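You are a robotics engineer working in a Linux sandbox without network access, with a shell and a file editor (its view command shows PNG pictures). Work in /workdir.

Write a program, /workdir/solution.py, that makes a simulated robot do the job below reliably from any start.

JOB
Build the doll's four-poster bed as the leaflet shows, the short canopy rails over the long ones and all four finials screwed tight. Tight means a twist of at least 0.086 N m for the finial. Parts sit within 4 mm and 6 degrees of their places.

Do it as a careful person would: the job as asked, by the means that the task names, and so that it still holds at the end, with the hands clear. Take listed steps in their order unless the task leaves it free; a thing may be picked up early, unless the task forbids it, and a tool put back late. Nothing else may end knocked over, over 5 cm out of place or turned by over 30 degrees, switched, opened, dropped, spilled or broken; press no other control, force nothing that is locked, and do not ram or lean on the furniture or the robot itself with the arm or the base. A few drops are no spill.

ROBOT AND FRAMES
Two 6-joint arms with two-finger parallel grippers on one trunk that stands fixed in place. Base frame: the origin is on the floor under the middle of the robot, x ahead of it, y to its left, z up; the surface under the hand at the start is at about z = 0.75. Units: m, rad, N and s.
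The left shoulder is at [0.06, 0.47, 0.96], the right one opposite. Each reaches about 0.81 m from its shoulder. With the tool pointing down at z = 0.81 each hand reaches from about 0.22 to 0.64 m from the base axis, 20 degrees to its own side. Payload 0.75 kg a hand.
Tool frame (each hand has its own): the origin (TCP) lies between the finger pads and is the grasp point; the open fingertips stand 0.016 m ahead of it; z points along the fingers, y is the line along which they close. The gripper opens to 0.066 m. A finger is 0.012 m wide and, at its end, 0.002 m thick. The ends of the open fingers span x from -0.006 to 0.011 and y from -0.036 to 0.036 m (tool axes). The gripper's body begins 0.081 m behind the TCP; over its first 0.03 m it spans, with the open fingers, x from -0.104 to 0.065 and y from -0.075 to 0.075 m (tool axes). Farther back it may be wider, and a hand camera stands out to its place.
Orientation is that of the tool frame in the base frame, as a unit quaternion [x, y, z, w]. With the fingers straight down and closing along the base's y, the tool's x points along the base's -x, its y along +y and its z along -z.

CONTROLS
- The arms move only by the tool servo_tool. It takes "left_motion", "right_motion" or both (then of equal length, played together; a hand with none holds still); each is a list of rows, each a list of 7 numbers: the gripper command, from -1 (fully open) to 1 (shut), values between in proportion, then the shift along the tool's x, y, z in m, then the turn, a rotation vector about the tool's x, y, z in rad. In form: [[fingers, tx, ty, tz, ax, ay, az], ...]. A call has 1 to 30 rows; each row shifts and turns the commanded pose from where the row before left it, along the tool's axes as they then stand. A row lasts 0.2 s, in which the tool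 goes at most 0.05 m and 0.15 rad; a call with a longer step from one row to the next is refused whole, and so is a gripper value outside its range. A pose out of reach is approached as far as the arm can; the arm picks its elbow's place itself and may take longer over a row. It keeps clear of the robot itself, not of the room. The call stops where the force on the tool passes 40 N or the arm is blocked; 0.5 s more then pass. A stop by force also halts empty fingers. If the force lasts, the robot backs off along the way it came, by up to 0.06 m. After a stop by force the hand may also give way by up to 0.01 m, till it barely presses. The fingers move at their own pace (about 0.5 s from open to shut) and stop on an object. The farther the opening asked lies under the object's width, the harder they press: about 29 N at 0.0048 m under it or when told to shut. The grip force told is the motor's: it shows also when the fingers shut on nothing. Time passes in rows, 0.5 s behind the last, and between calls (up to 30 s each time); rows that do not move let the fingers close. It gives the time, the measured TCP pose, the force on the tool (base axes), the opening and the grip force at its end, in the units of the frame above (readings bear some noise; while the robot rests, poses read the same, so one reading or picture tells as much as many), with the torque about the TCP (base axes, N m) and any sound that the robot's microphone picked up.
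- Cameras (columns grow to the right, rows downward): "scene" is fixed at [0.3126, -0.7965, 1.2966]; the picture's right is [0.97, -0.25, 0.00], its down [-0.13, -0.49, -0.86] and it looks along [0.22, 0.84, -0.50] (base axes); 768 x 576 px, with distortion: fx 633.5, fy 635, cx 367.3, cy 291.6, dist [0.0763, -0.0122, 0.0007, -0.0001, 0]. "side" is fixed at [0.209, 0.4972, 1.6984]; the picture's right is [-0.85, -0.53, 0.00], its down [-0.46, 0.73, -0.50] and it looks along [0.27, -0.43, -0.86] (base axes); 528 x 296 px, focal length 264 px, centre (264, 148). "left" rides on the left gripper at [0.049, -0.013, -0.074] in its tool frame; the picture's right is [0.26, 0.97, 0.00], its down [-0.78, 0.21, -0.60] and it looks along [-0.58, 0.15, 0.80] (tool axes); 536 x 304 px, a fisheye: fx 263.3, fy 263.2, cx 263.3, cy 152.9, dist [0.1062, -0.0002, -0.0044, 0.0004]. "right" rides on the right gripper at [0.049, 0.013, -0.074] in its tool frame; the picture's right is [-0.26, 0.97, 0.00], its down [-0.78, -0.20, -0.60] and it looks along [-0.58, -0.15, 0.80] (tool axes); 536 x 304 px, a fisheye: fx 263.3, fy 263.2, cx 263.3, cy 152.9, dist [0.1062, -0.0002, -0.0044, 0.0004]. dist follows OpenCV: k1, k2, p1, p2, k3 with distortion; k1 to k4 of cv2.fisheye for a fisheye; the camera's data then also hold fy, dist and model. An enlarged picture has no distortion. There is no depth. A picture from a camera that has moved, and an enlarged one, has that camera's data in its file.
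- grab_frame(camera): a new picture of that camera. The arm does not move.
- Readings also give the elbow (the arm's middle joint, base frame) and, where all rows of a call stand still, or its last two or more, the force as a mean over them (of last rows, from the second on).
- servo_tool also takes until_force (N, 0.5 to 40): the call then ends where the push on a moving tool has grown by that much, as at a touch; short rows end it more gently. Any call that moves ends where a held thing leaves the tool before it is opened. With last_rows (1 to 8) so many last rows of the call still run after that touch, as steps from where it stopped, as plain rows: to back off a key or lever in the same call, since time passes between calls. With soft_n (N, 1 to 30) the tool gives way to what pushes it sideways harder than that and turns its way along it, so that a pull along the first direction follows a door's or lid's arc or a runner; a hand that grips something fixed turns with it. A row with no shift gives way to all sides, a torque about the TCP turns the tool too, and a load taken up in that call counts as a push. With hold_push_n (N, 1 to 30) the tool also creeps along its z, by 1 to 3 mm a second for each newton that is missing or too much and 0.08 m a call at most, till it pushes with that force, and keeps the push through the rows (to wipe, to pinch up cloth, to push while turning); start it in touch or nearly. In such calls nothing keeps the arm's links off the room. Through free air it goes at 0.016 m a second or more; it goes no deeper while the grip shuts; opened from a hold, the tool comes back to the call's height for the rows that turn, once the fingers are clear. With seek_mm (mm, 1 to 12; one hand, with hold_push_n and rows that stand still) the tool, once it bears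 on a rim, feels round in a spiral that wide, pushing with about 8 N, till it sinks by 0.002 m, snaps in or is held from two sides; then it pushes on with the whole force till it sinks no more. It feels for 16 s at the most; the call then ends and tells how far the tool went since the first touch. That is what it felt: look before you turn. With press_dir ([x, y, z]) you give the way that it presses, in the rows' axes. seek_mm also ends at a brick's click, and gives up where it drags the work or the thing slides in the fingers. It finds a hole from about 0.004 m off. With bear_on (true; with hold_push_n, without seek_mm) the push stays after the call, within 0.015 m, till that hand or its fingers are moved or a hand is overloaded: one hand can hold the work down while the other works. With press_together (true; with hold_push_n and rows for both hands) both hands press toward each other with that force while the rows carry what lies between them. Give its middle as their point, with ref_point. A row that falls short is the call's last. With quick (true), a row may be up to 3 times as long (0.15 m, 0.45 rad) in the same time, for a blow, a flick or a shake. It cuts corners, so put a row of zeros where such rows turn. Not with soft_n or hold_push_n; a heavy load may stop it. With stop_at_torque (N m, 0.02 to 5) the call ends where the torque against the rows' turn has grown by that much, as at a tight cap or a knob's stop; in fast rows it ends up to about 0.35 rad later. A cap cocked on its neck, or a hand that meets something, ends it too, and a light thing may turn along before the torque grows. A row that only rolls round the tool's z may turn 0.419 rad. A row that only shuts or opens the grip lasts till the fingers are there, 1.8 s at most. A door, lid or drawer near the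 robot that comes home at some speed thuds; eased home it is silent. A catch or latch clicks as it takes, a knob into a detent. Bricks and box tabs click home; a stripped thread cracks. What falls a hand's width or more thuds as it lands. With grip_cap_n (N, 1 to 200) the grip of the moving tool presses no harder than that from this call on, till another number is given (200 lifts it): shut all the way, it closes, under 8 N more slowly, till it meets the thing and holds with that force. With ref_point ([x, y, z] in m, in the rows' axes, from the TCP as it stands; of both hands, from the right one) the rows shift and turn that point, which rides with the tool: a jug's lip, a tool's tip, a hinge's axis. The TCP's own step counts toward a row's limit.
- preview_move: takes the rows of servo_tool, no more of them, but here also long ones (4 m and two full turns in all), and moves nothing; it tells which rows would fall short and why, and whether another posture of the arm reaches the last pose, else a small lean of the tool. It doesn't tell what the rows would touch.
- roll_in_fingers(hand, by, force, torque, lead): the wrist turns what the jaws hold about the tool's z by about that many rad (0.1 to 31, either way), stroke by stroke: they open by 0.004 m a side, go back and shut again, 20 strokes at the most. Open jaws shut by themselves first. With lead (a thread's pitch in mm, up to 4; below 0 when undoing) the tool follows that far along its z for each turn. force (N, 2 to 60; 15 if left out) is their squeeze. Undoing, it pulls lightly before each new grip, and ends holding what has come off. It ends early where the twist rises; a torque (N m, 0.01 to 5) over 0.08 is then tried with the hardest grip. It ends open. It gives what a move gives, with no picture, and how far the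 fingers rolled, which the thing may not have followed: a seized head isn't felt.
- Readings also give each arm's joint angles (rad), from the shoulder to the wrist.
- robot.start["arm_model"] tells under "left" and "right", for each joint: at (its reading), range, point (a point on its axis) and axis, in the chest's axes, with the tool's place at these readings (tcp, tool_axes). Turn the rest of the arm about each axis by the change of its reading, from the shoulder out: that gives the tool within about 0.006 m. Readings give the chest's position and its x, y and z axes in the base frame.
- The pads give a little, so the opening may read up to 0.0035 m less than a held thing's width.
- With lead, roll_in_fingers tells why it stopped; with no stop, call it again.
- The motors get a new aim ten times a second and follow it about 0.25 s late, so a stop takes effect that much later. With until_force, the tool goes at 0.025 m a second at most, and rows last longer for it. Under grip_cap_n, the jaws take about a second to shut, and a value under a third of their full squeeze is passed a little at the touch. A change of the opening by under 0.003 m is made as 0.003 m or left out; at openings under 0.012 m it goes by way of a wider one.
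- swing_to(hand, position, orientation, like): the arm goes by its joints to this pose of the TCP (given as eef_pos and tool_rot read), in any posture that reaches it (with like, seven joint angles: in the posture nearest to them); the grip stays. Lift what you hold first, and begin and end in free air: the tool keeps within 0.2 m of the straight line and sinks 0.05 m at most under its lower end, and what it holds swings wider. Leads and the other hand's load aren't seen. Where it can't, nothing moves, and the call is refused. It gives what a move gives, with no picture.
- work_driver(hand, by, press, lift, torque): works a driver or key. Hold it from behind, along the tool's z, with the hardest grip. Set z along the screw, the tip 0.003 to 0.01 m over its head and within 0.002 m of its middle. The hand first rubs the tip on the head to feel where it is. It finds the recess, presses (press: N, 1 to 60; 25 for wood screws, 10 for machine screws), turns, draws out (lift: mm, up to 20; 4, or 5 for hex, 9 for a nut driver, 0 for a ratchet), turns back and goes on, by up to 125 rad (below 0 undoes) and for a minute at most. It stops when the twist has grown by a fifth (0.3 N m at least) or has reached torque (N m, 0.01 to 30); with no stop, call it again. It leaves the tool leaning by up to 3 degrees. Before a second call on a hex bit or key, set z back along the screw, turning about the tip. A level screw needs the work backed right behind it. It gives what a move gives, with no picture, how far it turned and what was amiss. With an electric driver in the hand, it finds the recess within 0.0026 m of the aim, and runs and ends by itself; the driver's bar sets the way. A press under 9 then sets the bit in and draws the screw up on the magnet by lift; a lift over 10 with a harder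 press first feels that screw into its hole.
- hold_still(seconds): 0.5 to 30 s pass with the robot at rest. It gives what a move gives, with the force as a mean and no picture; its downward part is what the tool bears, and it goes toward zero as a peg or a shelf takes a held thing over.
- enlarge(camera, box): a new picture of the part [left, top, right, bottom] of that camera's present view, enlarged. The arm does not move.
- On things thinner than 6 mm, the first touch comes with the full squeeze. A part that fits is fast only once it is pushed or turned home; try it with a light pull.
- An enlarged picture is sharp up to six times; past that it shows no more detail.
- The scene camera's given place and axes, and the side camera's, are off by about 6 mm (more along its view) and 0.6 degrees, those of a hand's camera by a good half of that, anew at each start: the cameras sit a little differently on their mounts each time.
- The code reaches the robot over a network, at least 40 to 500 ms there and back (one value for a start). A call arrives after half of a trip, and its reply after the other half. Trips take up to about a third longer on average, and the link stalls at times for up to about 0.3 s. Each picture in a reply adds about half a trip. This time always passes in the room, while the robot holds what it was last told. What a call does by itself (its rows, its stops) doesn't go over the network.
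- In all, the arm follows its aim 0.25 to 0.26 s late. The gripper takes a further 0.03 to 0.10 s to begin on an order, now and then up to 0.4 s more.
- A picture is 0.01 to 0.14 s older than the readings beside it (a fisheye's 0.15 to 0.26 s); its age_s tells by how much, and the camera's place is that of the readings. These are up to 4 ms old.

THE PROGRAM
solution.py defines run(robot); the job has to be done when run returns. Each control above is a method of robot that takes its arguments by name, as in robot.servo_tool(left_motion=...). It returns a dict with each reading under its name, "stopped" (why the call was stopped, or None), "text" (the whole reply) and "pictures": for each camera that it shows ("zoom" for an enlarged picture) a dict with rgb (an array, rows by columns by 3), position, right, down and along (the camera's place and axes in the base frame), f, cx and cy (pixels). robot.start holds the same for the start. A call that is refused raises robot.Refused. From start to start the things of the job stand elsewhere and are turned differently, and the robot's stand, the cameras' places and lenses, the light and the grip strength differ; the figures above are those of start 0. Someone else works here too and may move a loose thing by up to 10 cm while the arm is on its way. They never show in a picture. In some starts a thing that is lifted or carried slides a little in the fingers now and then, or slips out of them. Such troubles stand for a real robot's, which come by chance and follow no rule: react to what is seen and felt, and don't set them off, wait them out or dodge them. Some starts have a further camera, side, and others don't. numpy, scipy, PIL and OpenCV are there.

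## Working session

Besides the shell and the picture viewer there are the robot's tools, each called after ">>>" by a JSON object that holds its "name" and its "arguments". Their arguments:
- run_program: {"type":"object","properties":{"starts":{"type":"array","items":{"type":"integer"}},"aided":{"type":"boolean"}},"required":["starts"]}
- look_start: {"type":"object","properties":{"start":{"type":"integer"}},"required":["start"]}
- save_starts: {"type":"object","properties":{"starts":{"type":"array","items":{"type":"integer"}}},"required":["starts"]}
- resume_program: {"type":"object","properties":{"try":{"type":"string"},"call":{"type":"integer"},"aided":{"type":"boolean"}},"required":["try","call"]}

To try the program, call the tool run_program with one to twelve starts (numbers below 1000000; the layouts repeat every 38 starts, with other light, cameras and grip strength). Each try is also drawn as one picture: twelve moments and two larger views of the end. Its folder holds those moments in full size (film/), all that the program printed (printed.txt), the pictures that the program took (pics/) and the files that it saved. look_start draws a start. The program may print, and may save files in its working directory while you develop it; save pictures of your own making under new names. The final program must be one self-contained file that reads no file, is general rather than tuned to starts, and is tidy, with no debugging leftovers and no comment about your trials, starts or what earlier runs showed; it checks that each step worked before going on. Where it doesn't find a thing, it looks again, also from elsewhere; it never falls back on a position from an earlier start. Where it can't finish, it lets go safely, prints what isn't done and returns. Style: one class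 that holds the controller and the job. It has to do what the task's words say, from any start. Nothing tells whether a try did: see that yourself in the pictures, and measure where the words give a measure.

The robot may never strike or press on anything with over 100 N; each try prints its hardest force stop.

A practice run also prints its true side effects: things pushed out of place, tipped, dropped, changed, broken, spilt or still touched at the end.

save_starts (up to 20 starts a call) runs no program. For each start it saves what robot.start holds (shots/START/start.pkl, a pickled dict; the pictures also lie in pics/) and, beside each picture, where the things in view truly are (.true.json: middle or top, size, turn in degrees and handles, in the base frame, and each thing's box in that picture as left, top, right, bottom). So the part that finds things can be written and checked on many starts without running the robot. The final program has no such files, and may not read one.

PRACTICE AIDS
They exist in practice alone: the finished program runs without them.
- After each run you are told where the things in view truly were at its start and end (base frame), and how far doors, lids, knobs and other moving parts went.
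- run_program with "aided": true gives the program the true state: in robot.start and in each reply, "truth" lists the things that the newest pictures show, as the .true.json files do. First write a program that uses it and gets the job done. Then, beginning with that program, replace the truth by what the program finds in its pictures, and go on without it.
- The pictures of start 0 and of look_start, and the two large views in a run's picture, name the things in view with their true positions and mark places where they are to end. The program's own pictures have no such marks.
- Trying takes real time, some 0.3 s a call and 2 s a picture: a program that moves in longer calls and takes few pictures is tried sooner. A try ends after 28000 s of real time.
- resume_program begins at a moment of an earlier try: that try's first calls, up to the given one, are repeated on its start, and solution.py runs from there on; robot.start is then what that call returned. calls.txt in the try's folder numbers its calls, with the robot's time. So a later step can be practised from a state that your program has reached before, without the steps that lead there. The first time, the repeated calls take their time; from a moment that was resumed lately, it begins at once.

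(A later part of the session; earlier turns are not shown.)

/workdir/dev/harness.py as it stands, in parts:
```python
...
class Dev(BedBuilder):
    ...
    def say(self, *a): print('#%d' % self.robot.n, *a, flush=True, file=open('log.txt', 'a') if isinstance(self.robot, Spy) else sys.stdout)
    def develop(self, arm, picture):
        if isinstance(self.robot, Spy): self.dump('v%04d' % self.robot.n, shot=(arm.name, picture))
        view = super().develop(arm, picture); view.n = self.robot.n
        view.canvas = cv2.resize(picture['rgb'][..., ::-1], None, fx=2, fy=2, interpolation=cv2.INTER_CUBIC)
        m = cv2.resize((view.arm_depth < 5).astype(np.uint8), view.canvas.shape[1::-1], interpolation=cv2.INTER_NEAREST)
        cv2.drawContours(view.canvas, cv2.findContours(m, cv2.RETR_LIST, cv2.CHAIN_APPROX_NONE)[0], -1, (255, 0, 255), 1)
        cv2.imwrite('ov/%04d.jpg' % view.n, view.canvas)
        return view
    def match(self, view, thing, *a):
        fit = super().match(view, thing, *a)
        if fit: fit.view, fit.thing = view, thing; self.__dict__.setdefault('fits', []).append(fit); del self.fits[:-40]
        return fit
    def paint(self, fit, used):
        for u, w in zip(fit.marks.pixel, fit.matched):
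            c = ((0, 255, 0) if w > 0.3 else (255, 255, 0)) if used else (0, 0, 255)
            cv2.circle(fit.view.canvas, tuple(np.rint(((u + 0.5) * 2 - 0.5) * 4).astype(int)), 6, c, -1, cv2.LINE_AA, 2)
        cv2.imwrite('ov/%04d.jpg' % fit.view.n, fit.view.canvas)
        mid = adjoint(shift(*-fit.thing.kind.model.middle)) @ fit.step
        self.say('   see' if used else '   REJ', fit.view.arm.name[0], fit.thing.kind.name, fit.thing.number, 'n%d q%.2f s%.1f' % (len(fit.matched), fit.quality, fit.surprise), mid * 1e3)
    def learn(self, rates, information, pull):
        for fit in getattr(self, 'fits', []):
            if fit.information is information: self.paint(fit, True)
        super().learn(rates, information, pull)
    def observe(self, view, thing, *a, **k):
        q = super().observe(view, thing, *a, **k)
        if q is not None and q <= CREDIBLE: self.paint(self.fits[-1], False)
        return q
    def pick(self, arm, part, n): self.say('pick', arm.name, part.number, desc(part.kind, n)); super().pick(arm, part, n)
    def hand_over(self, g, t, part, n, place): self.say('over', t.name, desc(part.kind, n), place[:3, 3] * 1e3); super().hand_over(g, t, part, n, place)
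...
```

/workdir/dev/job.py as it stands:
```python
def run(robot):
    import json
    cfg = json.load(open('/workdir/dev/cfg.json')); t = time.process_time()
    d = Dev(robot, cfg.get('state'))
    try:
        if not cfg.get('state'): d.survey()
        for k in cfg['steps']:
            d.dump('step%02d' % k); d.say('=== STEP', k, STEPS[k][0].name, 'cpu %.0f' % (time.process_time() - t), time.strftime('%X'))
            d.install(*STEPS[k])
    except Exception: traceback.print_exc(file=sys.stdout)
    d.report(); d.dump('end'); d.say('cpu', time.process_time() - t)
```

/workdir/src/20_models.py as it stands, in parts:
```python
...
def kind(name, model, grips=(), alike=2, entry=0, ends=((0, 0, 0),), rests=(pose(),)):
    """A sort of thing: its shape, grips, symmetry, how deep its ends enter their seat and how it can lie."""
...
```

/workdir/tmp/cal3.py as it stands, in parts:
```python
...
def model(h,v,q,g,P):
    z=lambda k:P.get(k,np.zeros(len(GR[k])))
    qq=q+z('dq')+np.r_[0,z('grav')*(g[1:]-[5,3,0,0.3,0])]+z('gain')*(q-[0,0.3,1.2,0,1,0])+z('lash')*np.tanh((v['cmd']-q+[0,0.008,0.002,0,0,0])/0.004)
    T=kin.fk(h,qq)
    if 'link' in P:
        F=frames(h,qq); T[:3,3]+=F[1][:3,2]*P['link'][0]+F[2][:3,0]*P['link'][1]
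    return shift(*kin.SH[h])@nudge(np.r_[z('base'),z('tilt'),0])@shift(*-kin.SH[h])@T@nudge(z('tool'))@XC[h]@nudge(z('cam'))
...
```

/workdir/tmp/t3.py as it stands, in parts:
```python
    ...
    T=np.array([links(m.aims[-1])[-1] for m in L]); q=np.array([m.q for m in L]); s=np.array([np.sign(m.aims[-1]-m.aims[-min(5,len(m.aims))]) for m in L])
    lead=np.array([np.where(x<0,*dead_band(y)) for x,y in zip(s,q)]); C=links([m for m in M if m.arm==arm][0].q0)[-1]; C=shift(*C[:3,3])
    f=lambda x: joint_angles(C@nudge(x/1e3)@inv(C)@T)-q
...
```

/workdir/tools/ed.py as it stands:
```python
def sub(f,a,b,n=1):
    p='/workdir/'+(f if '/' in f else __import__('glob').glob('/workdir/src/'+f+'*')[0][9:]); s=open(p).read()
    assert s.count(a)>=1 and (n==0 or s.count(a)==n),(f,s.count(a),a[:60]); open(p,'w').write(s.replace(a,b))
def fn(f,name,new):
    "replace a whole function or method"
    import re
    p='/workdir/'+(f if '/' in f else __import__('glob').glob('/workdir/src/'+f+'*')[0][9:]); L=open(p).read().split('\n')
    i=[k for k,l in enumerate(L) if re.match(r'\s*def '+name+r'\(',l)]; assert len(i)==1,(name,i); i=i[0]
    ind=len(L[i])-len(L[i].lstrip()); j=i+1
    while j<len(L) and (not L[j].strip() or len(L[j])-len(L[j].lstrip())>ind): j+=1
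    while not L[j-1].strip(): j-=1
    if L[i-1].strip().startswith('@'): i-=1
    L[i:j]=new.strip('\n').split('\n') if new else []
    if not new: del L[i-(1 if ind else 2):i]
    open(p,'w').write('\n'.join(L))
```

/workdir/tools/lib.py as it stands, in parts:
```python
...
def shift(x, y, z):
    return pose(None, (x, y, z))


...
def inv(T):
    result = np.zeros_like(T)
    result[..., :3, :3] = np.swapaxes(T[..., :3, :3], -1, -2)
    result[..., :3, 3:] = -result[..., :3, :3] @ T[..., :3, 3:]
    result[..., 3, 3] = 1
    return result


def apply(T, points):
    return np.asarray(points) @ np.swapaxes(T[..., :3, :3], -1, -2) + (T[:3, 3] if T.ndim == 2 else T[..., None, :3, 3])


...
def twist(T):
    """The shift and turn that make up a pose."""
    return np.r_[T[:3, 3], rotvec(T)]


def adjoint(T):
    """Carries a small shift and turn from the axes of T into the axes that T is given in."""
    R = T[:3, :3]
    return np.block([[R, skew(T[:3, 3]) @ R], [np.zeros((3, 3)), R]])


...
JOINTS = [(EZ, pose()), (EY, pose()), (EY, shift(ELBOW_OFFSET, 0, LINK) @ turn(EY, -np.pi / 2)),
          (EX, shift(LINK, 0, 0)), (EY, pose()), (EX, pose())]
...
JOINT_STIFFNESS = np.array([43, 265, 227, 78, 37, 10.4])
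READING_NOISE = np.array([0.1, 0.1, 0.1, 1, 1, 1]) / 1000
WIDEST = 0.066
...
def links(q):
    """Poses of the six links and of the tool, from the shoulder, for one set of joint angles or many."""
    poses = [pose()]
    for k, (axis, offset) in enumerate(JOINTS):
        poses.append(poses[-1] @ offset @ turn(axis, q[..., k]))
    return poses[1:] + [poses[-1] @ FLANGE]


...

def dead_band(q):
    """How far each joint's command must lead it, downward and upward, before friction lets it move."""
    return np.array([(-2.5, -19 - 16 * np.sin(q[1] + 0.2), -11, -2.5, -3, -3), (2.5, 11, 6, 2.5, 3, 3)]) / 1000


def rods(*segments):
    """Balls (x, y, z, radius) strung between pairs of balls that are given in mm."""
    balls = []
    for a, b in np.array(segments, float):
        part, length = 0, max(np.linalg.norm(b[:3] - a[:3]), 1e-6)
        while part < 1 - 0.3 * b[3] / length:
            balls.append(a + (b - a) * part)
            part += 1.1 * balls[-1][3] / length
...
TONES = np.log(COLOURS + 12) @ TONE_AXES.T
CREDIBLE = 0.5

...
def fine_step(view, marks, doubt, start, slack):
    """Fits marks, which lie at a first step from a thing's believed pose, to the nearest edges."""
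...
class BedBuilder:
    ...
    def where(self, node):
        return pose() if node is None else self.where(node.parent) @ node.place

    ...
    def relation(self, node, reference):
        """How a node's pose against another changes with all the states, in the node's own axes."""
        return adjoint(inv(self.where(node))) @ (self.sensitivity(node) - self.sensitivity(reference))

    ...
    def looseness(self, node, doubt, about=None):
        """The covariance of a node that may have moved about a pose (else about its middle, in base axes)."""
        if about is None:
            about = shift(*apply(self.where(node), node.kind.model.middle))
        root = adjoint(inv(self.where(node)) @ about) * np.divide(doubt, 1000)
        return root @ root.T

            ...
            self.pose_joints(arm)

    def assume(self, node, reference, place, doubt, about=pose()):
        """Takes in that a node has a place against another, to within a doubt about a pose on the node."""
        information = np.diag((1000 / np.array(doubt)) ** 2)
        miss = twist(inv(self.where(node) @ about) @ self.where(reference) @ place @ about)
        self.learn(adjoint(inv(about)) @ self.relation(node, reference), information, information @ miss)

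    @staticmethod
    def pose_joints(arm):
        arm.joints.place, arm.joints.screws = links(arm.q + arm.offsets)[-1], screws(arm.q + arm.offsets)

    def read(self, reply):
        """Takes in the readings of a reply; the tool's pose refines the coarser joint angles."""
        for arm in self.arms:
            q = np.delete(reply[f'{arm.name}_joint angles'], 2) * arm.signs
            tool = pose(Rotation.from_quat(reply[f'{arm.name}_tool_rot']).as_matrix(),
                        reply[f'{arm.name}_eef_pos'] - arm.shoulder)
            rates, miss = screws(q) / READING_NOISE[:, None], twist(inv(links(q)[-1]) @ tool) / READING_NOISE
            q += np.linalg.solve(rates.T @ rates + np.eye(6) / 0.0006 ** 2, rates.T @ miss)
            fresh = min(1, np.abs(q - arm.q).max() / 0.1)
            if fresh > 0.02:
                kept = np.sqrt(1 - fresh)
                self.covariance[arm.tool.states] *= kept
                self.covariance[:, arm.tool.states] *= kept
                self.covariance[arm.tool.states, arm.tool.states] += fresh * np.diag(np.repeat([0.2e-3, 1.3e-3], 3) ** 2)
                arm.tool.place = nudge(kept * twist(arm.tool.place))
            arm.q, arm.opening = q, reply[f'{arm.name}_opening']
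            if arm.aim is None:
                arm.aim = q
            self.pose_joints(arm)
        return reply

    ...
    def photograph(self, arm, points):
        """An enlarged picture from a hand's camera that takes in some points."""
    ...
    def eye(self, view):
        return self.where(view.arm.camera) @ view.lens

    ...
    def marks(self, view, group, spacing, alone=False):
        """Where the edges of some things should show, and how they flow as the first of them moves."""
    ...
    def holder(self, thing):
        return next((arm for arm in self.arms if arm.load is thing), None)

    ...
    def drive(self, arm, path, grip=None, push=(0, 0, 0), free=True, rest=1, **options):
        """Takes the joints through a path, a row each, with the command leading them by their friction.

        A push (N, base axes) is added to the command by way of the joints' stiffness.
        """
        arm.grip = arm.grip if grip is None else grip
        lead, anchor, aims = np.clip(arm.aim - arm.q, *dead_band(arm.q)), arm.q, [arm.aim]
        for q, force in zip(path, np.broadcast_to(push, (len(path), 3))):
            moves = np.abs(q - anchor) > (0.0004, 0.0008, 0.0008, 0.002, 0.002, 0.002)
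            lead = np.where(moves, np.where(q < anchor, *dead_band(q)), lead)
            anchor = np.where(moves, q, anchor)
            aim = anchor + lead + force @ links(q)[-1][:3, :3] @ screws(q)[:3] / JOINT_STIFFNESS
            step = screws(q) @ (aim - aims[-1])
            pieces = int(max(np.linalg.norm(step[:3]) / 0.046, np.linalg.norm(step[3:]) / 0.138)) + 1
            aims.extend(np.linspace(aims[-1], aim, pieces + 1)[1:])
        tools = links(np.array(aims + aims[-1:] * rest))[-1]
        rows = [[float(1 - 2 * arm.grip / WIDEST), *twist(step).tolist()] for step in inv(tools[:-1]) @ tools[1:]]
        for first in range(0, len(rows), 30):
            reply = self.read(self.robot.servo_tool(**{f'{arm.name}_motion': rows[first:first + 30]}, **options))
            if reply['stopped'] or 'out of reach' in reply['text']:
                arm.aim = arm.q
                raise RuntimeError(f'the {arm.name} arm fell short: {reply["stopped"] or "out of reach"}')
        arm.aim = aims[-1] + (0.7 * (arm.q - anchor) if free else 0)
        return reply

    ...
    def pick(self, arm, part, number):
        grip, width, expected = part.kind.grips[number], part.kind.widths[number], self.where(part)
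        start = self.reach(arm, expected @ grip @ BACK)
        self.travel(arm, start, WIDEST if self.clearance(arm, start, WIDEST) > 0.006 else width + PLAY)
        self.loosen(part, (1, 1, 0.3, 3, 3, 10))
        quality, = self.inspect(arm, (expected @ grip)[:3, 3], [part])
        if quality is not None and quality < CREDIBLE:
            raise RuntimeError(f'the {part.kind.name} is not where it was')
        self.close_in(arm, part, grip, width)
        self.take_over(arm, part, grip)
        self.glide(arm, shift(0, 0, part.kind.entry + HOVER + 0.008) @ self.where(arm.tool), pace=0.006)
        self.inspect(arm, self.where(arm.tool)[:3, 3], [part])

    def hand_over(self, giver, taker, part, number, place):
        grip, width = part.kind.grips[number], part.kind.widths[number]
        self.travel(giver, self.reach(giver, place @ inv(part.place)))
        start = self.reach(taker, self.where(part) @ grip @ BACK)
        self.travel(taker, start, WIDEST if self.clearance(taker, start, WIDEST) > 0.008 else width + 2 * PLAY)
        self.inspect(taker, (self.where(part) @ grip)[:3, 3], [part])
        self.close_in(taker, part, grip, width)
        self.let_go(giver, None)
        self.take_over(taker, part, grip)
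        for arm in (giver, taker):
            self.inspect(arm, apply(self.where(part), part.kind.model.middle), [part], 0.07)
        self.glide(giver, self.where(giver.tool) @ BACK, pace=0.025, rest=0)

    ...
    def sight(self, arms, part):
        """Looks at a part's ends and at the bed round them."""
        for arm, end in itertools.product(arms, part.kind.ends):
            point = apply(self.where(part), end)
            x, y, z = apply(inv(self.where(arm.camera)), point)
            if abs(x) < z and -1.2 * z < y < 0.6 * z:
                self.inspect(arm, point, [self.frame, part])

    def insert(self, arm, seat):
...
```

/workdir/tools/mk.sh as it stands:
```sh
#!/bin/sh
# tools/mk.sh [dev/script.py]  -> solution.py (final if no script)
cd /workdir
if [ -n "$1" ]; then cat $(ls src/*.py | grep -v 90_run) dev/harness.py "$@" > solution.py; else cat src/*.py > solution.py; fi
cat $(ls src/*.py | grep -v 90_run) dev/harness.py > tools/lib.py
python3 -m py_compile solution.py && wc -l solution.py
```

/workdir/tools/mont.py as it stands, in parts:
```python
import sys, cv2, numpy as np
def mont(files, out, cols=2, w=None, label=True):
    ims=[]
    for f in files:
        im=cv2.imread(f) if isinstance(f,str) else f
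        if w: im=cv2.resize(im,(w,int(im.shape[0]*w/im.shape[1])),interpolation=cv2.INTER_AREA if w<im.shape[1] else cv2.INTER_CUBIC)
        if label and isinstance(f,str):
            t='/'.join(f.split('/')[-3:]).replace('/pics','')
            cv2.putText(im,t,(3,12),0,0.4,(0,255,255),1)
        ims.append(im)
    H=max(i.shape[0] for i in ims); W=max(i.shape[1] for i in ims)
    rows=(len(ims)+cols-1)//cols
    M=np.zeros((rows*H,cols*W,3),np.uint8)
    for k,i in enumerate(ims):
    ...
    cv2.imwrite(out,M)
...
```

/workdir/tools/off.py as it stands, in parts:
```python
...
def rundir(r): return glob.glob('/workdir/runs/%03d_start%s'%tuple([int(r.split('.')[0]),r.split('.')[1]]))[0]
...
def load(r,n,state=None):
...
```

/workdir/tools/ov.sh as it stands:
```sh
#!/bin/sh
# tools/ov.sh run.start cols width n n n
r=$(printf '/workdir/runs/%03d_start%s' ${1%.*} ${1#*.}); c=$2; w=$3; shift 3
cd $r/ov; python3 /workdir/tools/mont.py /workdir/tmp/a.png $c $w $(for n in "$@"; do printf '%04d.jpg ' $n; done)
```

```bash
cd /workdir && awk '/=== STEP 6/,/=== STEP 8/' runs/011_start0/log.txt | cut -c1-150 | head -130; cat tools/mot.py
```

```text
#303 === STEP 6 post cpu 27 05:59:31
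#303 pick right 27 (0,0,72 t50 w19)
#306    see r post 27 n192 q0.93 s0.6 [  1.5  -1.3   1.5  13.   21.8 -10.7]
#309 clasp right opening 17.8 of 19.0
#311    see r post 27 n92 q0.87 s1.0 [-0.6  0.8 -0.3 -4.8 -5.   6.2]
#311 over left (0,0,160 t20 w17) [341.9 -45.6 875. ]
#315    see l post 27 n178 q0.72 s2.0 [ -0.8   0.6  -1.5  -5.8 -17.7   3.2]
#318 clasp left opening 15.1 of 17.0
#321    see r post 27 n155 q0.67 s2.2 [ 0.2  1.  -1.9 27.8  5.7 17.8]
#322    see l post 27 n144 q0.73 s2.0 [ 0.6 -0.2  0.3 -1.2  0.3 -3.8]
#326    see l frame 9 n207 q0.87 s0.8 [-0.2 -0.5 -0.  -0.6  0.3 -0.6]
#326    see l post 27 n155 q0.83 s1.0 [ -2.7   1.2   2.1  -3.8 -51.2  20.8]
#328    see r frame 9 n279 q0.80 s1.4 [-0.4 -0.1  0.  -0.2  0.6  0.3]
#328    see r post 27 n191 q0.86 s0.9 [ 1.9 -0.1 -3.1 49.6 11.8  1.8]
#330    see r frame 9 n309 q0.82 s1.3 [ 0.  -0.1 -0.  -0.2  0.1  0. ]
#330    see r post 27 n188 q0.86 s1.1 [-0.   0.2  0.1  1.2  0.5  0.3]
#331    see l frame 9 n214 q0.86 s1.2 [-0.3 -0.1 -0.1 -0.3  0.4 -0.2]
#331    see l post 27 n154 q0.78 s0.8 [ -1.5   0.    1.2 -50.9 -16.1 -17.6]
#331 above [[ 6.4  1.5 20.7]] [ 2.8  3.5 12.9]
#332 down [[ 2.5  1.7 14.2]]
#333    see r frame 9 n318 q0.79 s0.8 [ 0.   0.   0.  -0.2  0.1  0.3]
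#333    see r post 27 n192 q0.84 s0.6 [ 0.6 -1.1 -0.3 47.4 20.9 11.1]
#333 stuck [[-0.8  0.3 13.9]]
#336    see r frame 9 n313 q0.84 s0.8 [-0.   0.  -0.  -0.1  0.1  0.1]
#336    see r post 27 n191 q0.88 s1.8 [ 0.2  0.1  0.2  4.  -2.4  2.6]
#337    see l frame 9 n231 q0.83 s0.6 [-0.   0.1  0.   0.2 -0.1 -0.4]
#337    see l post 27 n153 q0.74 s0.9 [ -1.8   1.1  -0.1 -58.2 -31.1   6.5]
#337 above [[ 4.   0.7 21.1]] [ 3.   3.3 14.2]
#338 down [[ 1.3  1.  13.4]]
#339    see r frame 9 n321 q0.76 s0.9 [-0.   0.  -0.  -0.2  0.1  0.1]
#339    see r post 27 n186 q0.84 s0.8 [ 1.7 -0.3  0.  58.5 33.1 -8.4]
#339 stuck [[-3.9 -0.5 13.4]]
#342    see r frame 9 n299 q0.82 s0.8 [ 0.  -0.   0.  -0.1  0.   0. ]
#342    see r post 27 n187 q0.87 s0.9 [ 0.  -0.   0.1  2.4  2.4  0.2]
#343    see l frame 9 n223 q0.85 s0.4 [-0.  -0.1  0.1 -0.4 -0.2 -0.4]
#343    see l post 27 n172 q0.62 s2.0 [ -1.3  -0.2  -5.9 -65.2 -52.6  -0.6]
#343 above [[ 5.7  3.3 16.3]] [3.5 4.2 7.3]
#344 down [[-0.4  1.2 11. ]]
#345 home [[-0.5  3.8  6.9]]
#346    see r frame 9 n325 q0.78 s0.7 [-0.   0.  -0.  -0.1  0.1  0.1]
#346    see r post 27 n182 q0.86 s1.7 [  0.7   1.5   6.2  58.5  70.4 -15.4]
#346 seen [[-7.5 -2.3 13. ]]
#349    see r frame 9 n306 q0.87 s0.7 [ 0.   0.  -0.  -0.1  0.1  0.1]
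#349    REJ r post 27 n159 q0.15 s2.5 [ -4.9  -7.9  -8.8 -10.3 -13.2  31.2]
#350    see l frame 9 n174 q0.84 s0.8 [ 0.2  0.2  0.1  0.3 -0.6  0.3]
#350    REJ l post 27 n180 q0.24 s1.2 [ -0.5   2.8  -1.2 -73.3  51.7  13.1]
#350 left [[-7.5 -2.3 13. ]] [ 53.5  48.  -11.8]
#350 === STEP 7 post cpu 31 06:01:13
#350 pick right 26 (0,0,100 t65 w16)
#352    see r post 26 n217 q0.79 s1.6 [ -0.2   0.2   0.1   2.4   0.3 -13.6]
#356 clasp right opening 15.4 of 16.9
#358    see r post 26 n97 q0.88 s1.9 [ 0.7 -0.2  0.4  4.1 23.  -3. ]
#362    see r frame 9 n18 q0.86 s0.4 [-0.1 -0.1  0.   0.1  0.   0.1]
#362    see r post 26 n54 q0.58 s0.8 [ 0.1 -0.   0.  -0.3 -0.3 -1.3]
#364    see l frame 9 n362 q0.89 s0.6 [-0.2 -0.2 -0.1 -0.3  0.4 -0.7]
#364    see l post 26 n154 q0.57 s2.8 [ 0.3 -0.3  0.2 -1.6 -7.6 -9.8]
#366    see l frame 9 n326 q0.88 s1.9 [ 0.1 -0.1  0.  -0.  -0.1 -0.3]
#366    see l post 26 n152 q0.78 s1.4 [ -0.8  -1.   -0.2  12.7 -23.   84.3]
#367    see r post 26 n37 q0.91 s1.3 [-0.3 -0.1  0.8 -0.5  1.4 -2.2]
#367 above [[ 2.   0.8 15.8]] [1.2 2.7 4.2]
#368 down [[-0.7  0.7  9.7]]
#369 home [[-1.  -0.1 -1.2]]
#370    see l frame 9 n262 q0.81 s1.3 [ 0.1 -0.   0.   0.1 -0.1 -0.3]
#370    see l post 26 n134 q0.73 s3.4 [ 0.4 -0.1  0.7 -0.6 -6.8  3.8]
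#370 seen [[-0.  -0.2 -0.6]]
#373    see l frame 9 n314 q0.87 s1.4 [ 0.1 -0.   0.1  0.  -0.3 -0.1]
#373    see l post 26 n169 q0.71 s1.1 [ -0.5  -0.1  -0.3   2.6 -14.8   0.7]
#374    see r frame 9 n116 q0.90 s1.4 [ 0.3  0.3  0.1  0.7 -0.7 -0.2]
#374    see r post 26 n131 q0.84 s1.2 [  2.9  -0.5  -2.2  23.   61.4 -17.9]
#374 left [[-2.1  1.7 -3. ]] [30.3 37.  -4.4]
#374 === STEP 8 post cpu 33 06:02:11
import sys; sys.path.insert(0,'/workdir/tools')
from off import *
def motions(r):
    "per servo call: n, arm, q before, aims per row, q after, reply"
    R=replies(r); S=shots(r); d=Dev(None,rundir(r)+'/st/v%04d.pkl'%S[0]); T={a.name:links(a.aim)[-1] for a in d.arms}
    st=pickle.load(open('/workdir/shots/%s/start.pkl'%r.split('.')[1],'rb')); d.read(st); T={a.name:links(a.q)[-1] for a in d.arms}; out=[]
    for n,(name,k,rep) in R.items():
        if name!='servo_tool': continue
        a=d.arms['right_motion' in k]; q0=a.q.copy(); aims=[joint_angles(T[a.name])]
        for row in k[a.name+'_motion']: T[a.name]=T[a.name]@nudge(np.array(row[1:])); aims.append(joint_angles(T[a.name]))
        d.read(rep); out.append(Record(n=n,arm=a.name,q0=q0,aims=np.array(aims),q=a.q.copy(),rep=rep))
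    return out
if __name__=='__main__':
    r=sys.argv[1]; a,b=map(int,sys.argv[2:4])
    for m in motions(r):
        if a<=m.n<=b: print(m.n,m.arm[0],len(m.aims)-1,'daim',np.rint((m.aims[-1]-m.aims[0])*1e3).astype(int),'dq',np.rint((m.q-m.q0)*1e3).astype(int),'aim-q',(m.aims[-1]-m.q)*1e3,np.rint(m.rep[m.arm+'_contact_force']).astype(int))
```

```bash
cd /workdir && tools/ov.sh 11.9 2 760 190 191 195 196
```

```text
(no output)
```

View /workdir/tmp/a.png

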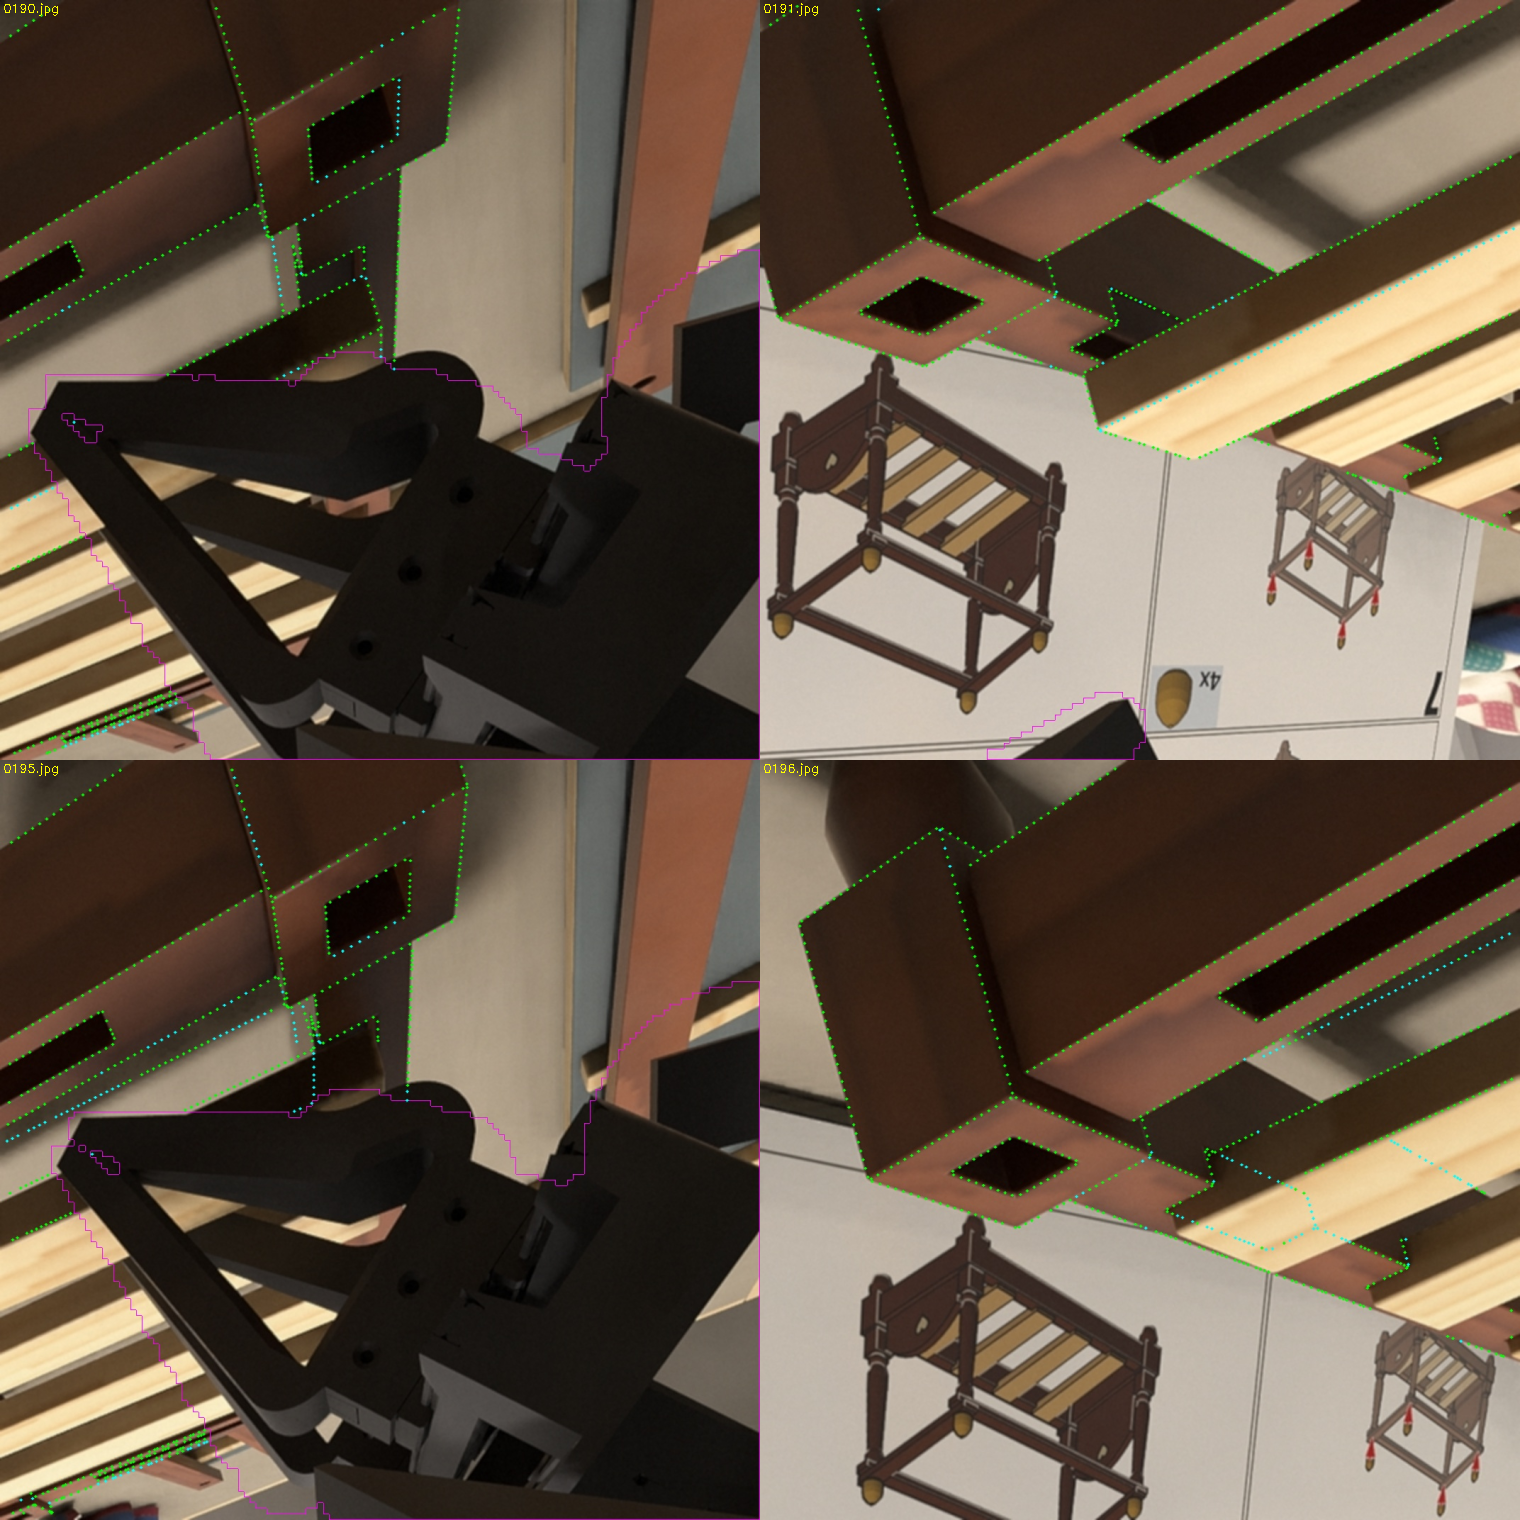

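```bash
cd /workdir && cat > tmp/e1.py <<'EOF'
import sys; sys.path.insert(0,'/workdir/tools')
from ed import *
fn('15','dead_band','''
def dead_band(q):
    """How far each joint's command must lead it, downward and upward, against its load and its friction."""
    poses, torques = links(q), np.zeros(6)
    for link, centre in ARM_MASSES:
        for k in range(min(link, 5) + 1):
            lever = apply(poses[link], centre) - poses[k][:3, 3]
            torques[k] -= LINK_WEIGHT * np.cross(poses[k][:3, :3] @ JOINTS[k][0], lever)[2]
    sag = torques * (0, -2.9, -1.48, -8.42, -4.37, 0)
    friction = (2.44, 8.57, 6.71, 2.26, 3.77, 2.82) + np.abs(torques) * (0, 1.55, 0, 0, 0, 0)
    return np.array([sag - friction, sag + friction]) / 1000
''')
sub('15',"READING_NOISE =","ARM_MASSES, LINK_WEIGHT = ((1, (0.02, 0, 0.2)), (2, (0.17, 0, 0)), (6, (0, 0, -0.115))), 7.5\nRESTING_LEAD = np.array([0, -7, -9, 0, -3, 0]) / 1000\nREADING_NOISE =")
sub('30',"arm.aim = q\n","arm.aim = q + RESTING_LEAD\n")
sub('50',"0.7 * (arm.q - anchor)","0.3 * (arm.q - anchor)")
sub('30','''    @staticmethod
    def pose_joints''','''    def snapshot(self):
        return self.covariance.copy(), [node.place for node in self.nodes], [arm.offsets for arm in self.arms]

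    def restore(self, snapshot):
        covariance, places, offsets = snapshot
        self.covariance = covariance.copy()
        for node, place in zip(self.nodes, places):
            node.place = place
        for arm, arm.offsets in zip(self.arms, offsets):
            self.pose_joints(arm)

    @staticmethod
    def pose_joints''')
fn('40','observe','''
    def observe(self, view, thing):
        """Corrects the beliefs by how a thing shows in a picture, if it fits well enough; gives the fit."""
        rates = self.relation(thing, view.arm.camera)
        fit = self.match(view, thing, rates @ self.covariance @ rates.T)
        if fit and fit.quality > CREDIBLE:
            self.learn(rates, fit.information, fit.pull)
        return fit

    def agreement(self, views, thing):
        """How well some pictures bear out a thing's believed pose, from 0 to 1; None where it is out of sight."""
        doubt = self.looseness(thing, (0.1, 0.1, 0.1, 1, 1, 1))
        fits = [fine_step(view, marks, doubt, np.zeros(6), 1)
                for view in views if len((marks := self.marks(view, [thing], 5)).pixel) >= 12]
        return np.average([fit.quality for fit in fits], weights=[len(fit.matched) for fit in fits]) if fits else None

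    def track(self, views, thing, stray):
        """Fits a thing in pictures of one moment; stray is how far it may have got unnoticed. Gives the agreement."""
        before, outcomes = self.snapshot(), []
        for share, first in [(0, 0)] + list(itertools.product((0.06, 1), range(len(views)))):
            self.restore(before)
            self.covariance[thing.states, thing.states] += share * stray
            fits = [fit for view in views[first:] + views[:first] if (fit := self.observe(view, thing))]
            quality, surprise = self.agreement(views, thing), max([fit.surprise for fit in fits], default=0)
            if quality is None and not share:
                return None
            merit = (quality or 0) - 0.05 * np.sqrt(share) - 0.002 * surprise ** 2
            outcomes.append((merit, quality or 0, self.snapshot()))
            if merit > 0.76 + 0.04 * bool(share) and surprise < 3.3:
                break
        merit, quality, after = max(outcomes, key=lambda outcome: outcome[0])
        if merit < SURE:
            merit, quality, after = outcomes[0]
        self.restore(after if quality > CREDIBLE else before)
        return quality
''')
sub('25',"CREDIBLE = 0.5","CREDIBLE, SURE = 0.5, 0.6")
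fn('75','inspect','''
    def stray(self, thing):
        """How far a thing may have got unnoticed: in the fingers, in its seat or on the table."""
        arm = self.holder(thing)
        if arm:
            return self.looseness(thing, (5, 0.7, 5, 40, 150, 40), self.where(arm.tool))
        if thing.parent is self.frame:
            return self.looseness(thing, (2, 2, 4, 50, 50, 30), self.where(thing))
        return self.looseness(thing, (8, 8, 1, 25, 25, 120) if len(thing.kind.grips) else (8, 8, 0, 0, 0, 50))

    def close_up(self, arm, point, radius=0.05):
        return self.photograph(arm, point + radius * np.r_[np.eye(3), -np.eye(3)])

    def inspect(self, arms, points, things, radius=0.05):
        """Takes pictures round some points and fits some things in them; gives how well the last one fits."""
        views = []
        for arm, point in itertools.product(arms, np.reshape(points, (-1, 3))):
            x, y, z = apply(inv(self.where(arm.camera)), point)
            if abs(x) < z and -1.2 * z < y < 0.6 * z:
                views.append(self.close_up(arm, point, radius))
        return [self.track(views, thing, self.stray(thing)) for thing in things][-1]
''')
sub('75',"quality, = self.inspect(arm, (expected @ grip)[:3, 3], [part])","quality = self.inspect([arm], (expected @ grip)[:3, 3], [part])")
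sub('75',"self.inspect(arm, self.where(arm.tool)[:3, 3], [part])","self.inspect([arm], self.where(arm.tool)[:3, 3], [part])")
sub('75',"self.inspect(taker, (self.where(part) @ grip)[:3, 3], [part])","self.inspect([taker], (self.where(part) @ grip)[:3, 3], [part])")
sub('75','''        for arm in (giver, taker):
            self.inspect(arm, apply(self.where(part), part.kind.model.middle), [part], 0.07)
''','''        self.inspect([giver, taker], apply(self.where(part), part.kind.model.middle), [part], 0.07)
''')
sub('dev/harness.py','''    def observe(self, view, thing, *a, **k):
        q = super().observe(view, thing, *a, **k)
        if q is not None and q <= CREDIBLE: self.paint(self.fits[-1], False)
        return q
''','''    def observe(self, view, thing):
        fit = super().observe(view, thing)
        if fit and fit.quality <= CREDIBLE: self.paint(fit, False)
        return fit
    def track(self, views, thing, stray):
        self.quiet, self.trail, was, t = True, [], thing.place, time.process_time()
        q = super().track(views, thing, stray); self.quiet = False; each = []
        for v in views:
            m = self.marks(v, [thing], 5)
            if len(m.pixel) >= 12:
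                f = fine_step(v, m, self.looseness(thing, (0.1, 0.1, 0.1, 1, 1, 1)), np.zeros(6), 1); f.view, f.thing = v, thing
                self.paint(f, q and q > CREDIBLE, False); each.append('%s%d:%d/%.2f' % (v.arm.name[0], v.n, len(m.pixel), f.quality))
        if q is not None: self.say('   trk' if q > CREDIBLE else '   LOST', thing.kind.name, thing.number, 'q%.2f' % q, *each, 'h%d' % len(self.trail), adjoint(shift(*-thing.kind.model.middle)) @ twist(inv(was) @ thing.place) * 1e3, *(['%.2f' % x for x in self.trail] if len(self.trail) > 1 else []))
        return q
    def agreement(self, *a):
        q = super().agreement(*a); self.__dict__.setdefault('trail', []).append(q or 0); return q
''')
sub('dev/harness.py','''    def paint(self, fit, used):
''','''    def paint(self, fit, used, tell=True):
        if getattr(self, 'quiet', False): return
''')
sub('dev/harness.py',"        self.say('   see' if used","        if tell: self.say('   see' if used")
EOF
python3 tmp/e1.py && tools/mk.sh dev/job.py && cat > tmp/t1.py <<'EOF'
import sys; sys.path.insert(0,'/workdir/tools')
from off import *
def multi(r,ns):
    d,v=load(r,ns[0]); vs=[v]
    for n in ns[1:]:
        e=Dev(None,rundir(r)+'/st/v%04d.pkl'%n); name,pic=e.shot; d.robot.n=n; vs.append(d.develop(d.arms[name=='right'],pic))
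    return d,vs
for r,ns in (('11.9',[195,196]),('11.9',[190,191,192,193]),('11.0',[174,175])):
    d,vs=multi(r,ns); part=[a.load for a in d.arms if a.load][0]
    for th in (d.frame,part):
        t=time.time(); d.track(vs,th,d.stray(th)); print(time.time()-t)
EOF
python3 tmp/t1.py; awk '/=== STEP 2/,/=== STEP 3/' runs/011_start0/log.txt | cut -c1-150 | grep -v frame
```

```text
1536 solution.py
#196    trk frame 9 q0.87 r195:433/0.76 r196:517/0.95 h1 [ 0.1 -0.  -0.  -0.  -0.   0. ]
0.20825767517089844
#196    trk slat 18 q0.83 r195:78/0.83 r196:154/0.84 h2 [ 0.2  0.1 -1.  13.  44.2  0.9] 0.21 0.83
0.1426563262939453
#193    trk frame 9 q0.85 r190:392/0.78 r191:459/0.97 l192:451/0.79 l193:22/0.82 h1 [-0. -0. -0. -0.  0. -0.]
0.2948329448699951
#193    trk slat 18 q0.87 r190:80/0.80 r191:194/0.82 l192:105/0.94 l193:82/0.96 h1 [-0.   0.   0.   3.   0.1  0. ]
0.12942194938659668
#136 === STEP 2 slat cpu 15 05:54:04
#136 pick left 15 (4,0,10 t40 w26)
#138    see l slat 15 n205 q0.99 s0.4 [-0.  -0.3 -0.  -0.1 -0.1  2. ]
#143 clasp left opening 24.8 of 26.0
#145    see l slat 15 n112 q0.96 s0.2 [-0.  -0.  -0.1 -0.4  0.6 -0.2]
#148    see l slat 15 n124 q0.99 s0.3 [-0.   0.  -0.1  1.2  3.4  1. ]
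#150    see r slat 15 n197 q0.97 s1.0 [-0.5 -0.   0.1 -9.2 -6.9 -1.1]
#151    see r slat 15 n100 q0.84 s0.9 [ 0.1  0.   0.1  3.9 -0.2 -0.6]
#153    see r slat 15 n196 q0.92 s1.4 [-0.   0.1 -0.2 -1.2 -0.5 -0.3]
#154    see r slat 15 n101 q0.78 s1.1 [ 0.1  0.   0.1  2.7 -0.3 -0.3]
#155    see l slat 15 n125 q0.94 s0.7 [ 0.   0.  -0.   0.8  0.1 -0.2]
#155 above [[-2.3 -0.7  8.5]
 [-2.2 -0.7  8.5]] [1.  2.  1.5]
#156 down [[0.8 1.9 5.6]
 [1.6 1.9 5.3]]
#157    see r slat 15 n195 q0.92 s0.3 [-0.   0.  -0.  -1.5 -0.1 -0. ]
#158    see r slat 15 n105 q0.78 s0.8 [ 0.1  0.   0.   1.2 -0.2 -0.3]
#158 stuck [[0.3 1.1 5.6]
 [0.8 1.1 5.4]]
#161    see r slat 15 n198 q0.98 s0.5 [-0.   0.   0.  -1.5  0.1  0. ]
#162    see r slat 15 n105 q0.81 s0.9 [ 0.1  0.   0.   1.3 -0.2 -0.2]
#163    see l slat 15 n122 q1.00 s0.3 [ 0.1  0.5 -0.9  2.3 16.9  2.8]
#163 above [[-0.9  0.1  9.7]
 [ 0.2  0.1  7.7]] [17.6  6.2 28. ]
#164 down [[ 3.8 -0.   6.2]
 [ 2.8 -0.   4.5]]
#165    see r slat 15 n195 q0.95 s1.0 [ -0.2  -0.2   1.  -12.3 -14.5  -1.8]
#166    see r slat 15 n104 q0.81 s1.6 [ 0.  -0.   0.3  2.6 -4.4 -1.6]
#166 stuck [[3.8 0.1 5.9]
 [2.3 0.1 7.2]]
#169    see r slat 15 n198 q0.93 s0.8 [ 0.  -0.  -0.  -1.6  1.1 -0.4]
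#170    see r slat 15 n107 q0.82 s1.6 [ 0.1  0.1 -0.1  6.1  2.6 -0.4]
#171    see l slat 15 n122 q0.81 s1.0 [-0.  -0.1 -0.   1.  -0.3  0.4]
#171 above [[ 0.2  0.4 15. ]
 [ 0.7  0.4 13.9]] [1.  2.9 1.9]
#172 down [[2.8 1.9 6.5]
 [2.1 1.9 5. ]]
#173    see r slat 15 n197 q0.75 s1.6 [-0.   0.1 -0.1 -0.2 -0.7 -0.1]
#174    see r slat 15 n101 q0.63 s2.3 [ -7.9   3.4  -2.1 -71.2 -63.3  83.6]
#174 stuck [[-1.1  8.3 -0.3]
 [10.8  8.9  7.6]]
#177    see r slat 15 n181 q0.94 s2.1 [  5.4  -7.4  -0.3  52.3  50.1 -74.9]
#178    see r slat 15 n103 q0.91 s1.4 [  1.8   3.7   1.7   9.5   7.1 -15.2]
#179    see l slat 15 n125 q0.98 s1.2 [ 0.  -0.5 -0.3  4.  -3.3  6.7]
#179 above [[  0.9  -7.7  16.2]
 [-12.   -6.9   7.3]] [1.7 3.4 2.4]
#180 down [[3.  0.5 5.7]
 [2.4 0.5 5.1]]
#181    see r slat 15 n197 q0.78 s1.5 [-0.4  0.2  0.   0.7 -0.8 -0.2]
#182    REJ r slat 15 n92 q0.41 s2.1 [ -9.4   1.2  -1.3 -55.1 -33.3  41.8]
#182 stuck [[3.2 0.9 5.6]
 [2.7 0.9 5.2]]
#184 home [[-0.2  0.8 -0. ]
 [ 0.3  0.8 -0.2]]
#185    see r slat 15 n184 q0.91 s0.6 [-0.1  0.1 -0.  -1.6  0.1  0. ]
#186    see r slat 15 n86 q0.77 s1.8 [ 0.2 -0.   0.2  1.8 -1.2 -2.7]
#186 seen [[ 0.3  0.4 -0. ]
 [ 0.4  0.4 -0. ]]
#189    see r slat 15 n188 q0.96 s0.9 [ -0.    0.1  -0.1 -13.5   2.4   0.1]
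#190    see r slat 15 n170 q0.91 s0.6 [ 0.1  0.   0.1  0.9 -0.4 -2.2]
#191    see l slat 15 n178 q0.92 s0.9 [-0.1 -0.2 -0.1  1.1  0.6  0.2]
#192    see l slat 15 n129 q0.97 s0.5 [ 0.   0.   0.  -0.  -0.   0.1]
#192 left [[ 0.4  0.5  0.1]
 [ 0.3  0.5 -0.3]] [-9.7  2.4 -0.7]
#192 === STEP 3 slat cpu 19 05:55:39Traceback (most recent call last):
  File "/workdir/tmp/t1.py", line 9, in <module>
    d,vs=multi(r,ns); part=[a.load for a in d.arms if a.load][0]
         ~~~~~^^^^^^
  File "/workdir/tmp/t1.py", line 6, in multi
    e=Dev(None,rundir(r)+'/st/v%04d.pkl'%n); name,pic=e.shot; d.robot.n=n; vs.append(d.develop(d.arms[name=='right'],pic))
  File "/workdir/tools/lib.py", line 1471, in __init__
    self.__dict__.update(Un(open(state, 'rb')).load())
                            ~~~~^^^^^^^^^^^^^
FileNotFoundError: [Errno 2] No such file or directory: '/workdir/runs/011_start0/st/v0175.pkl'
```

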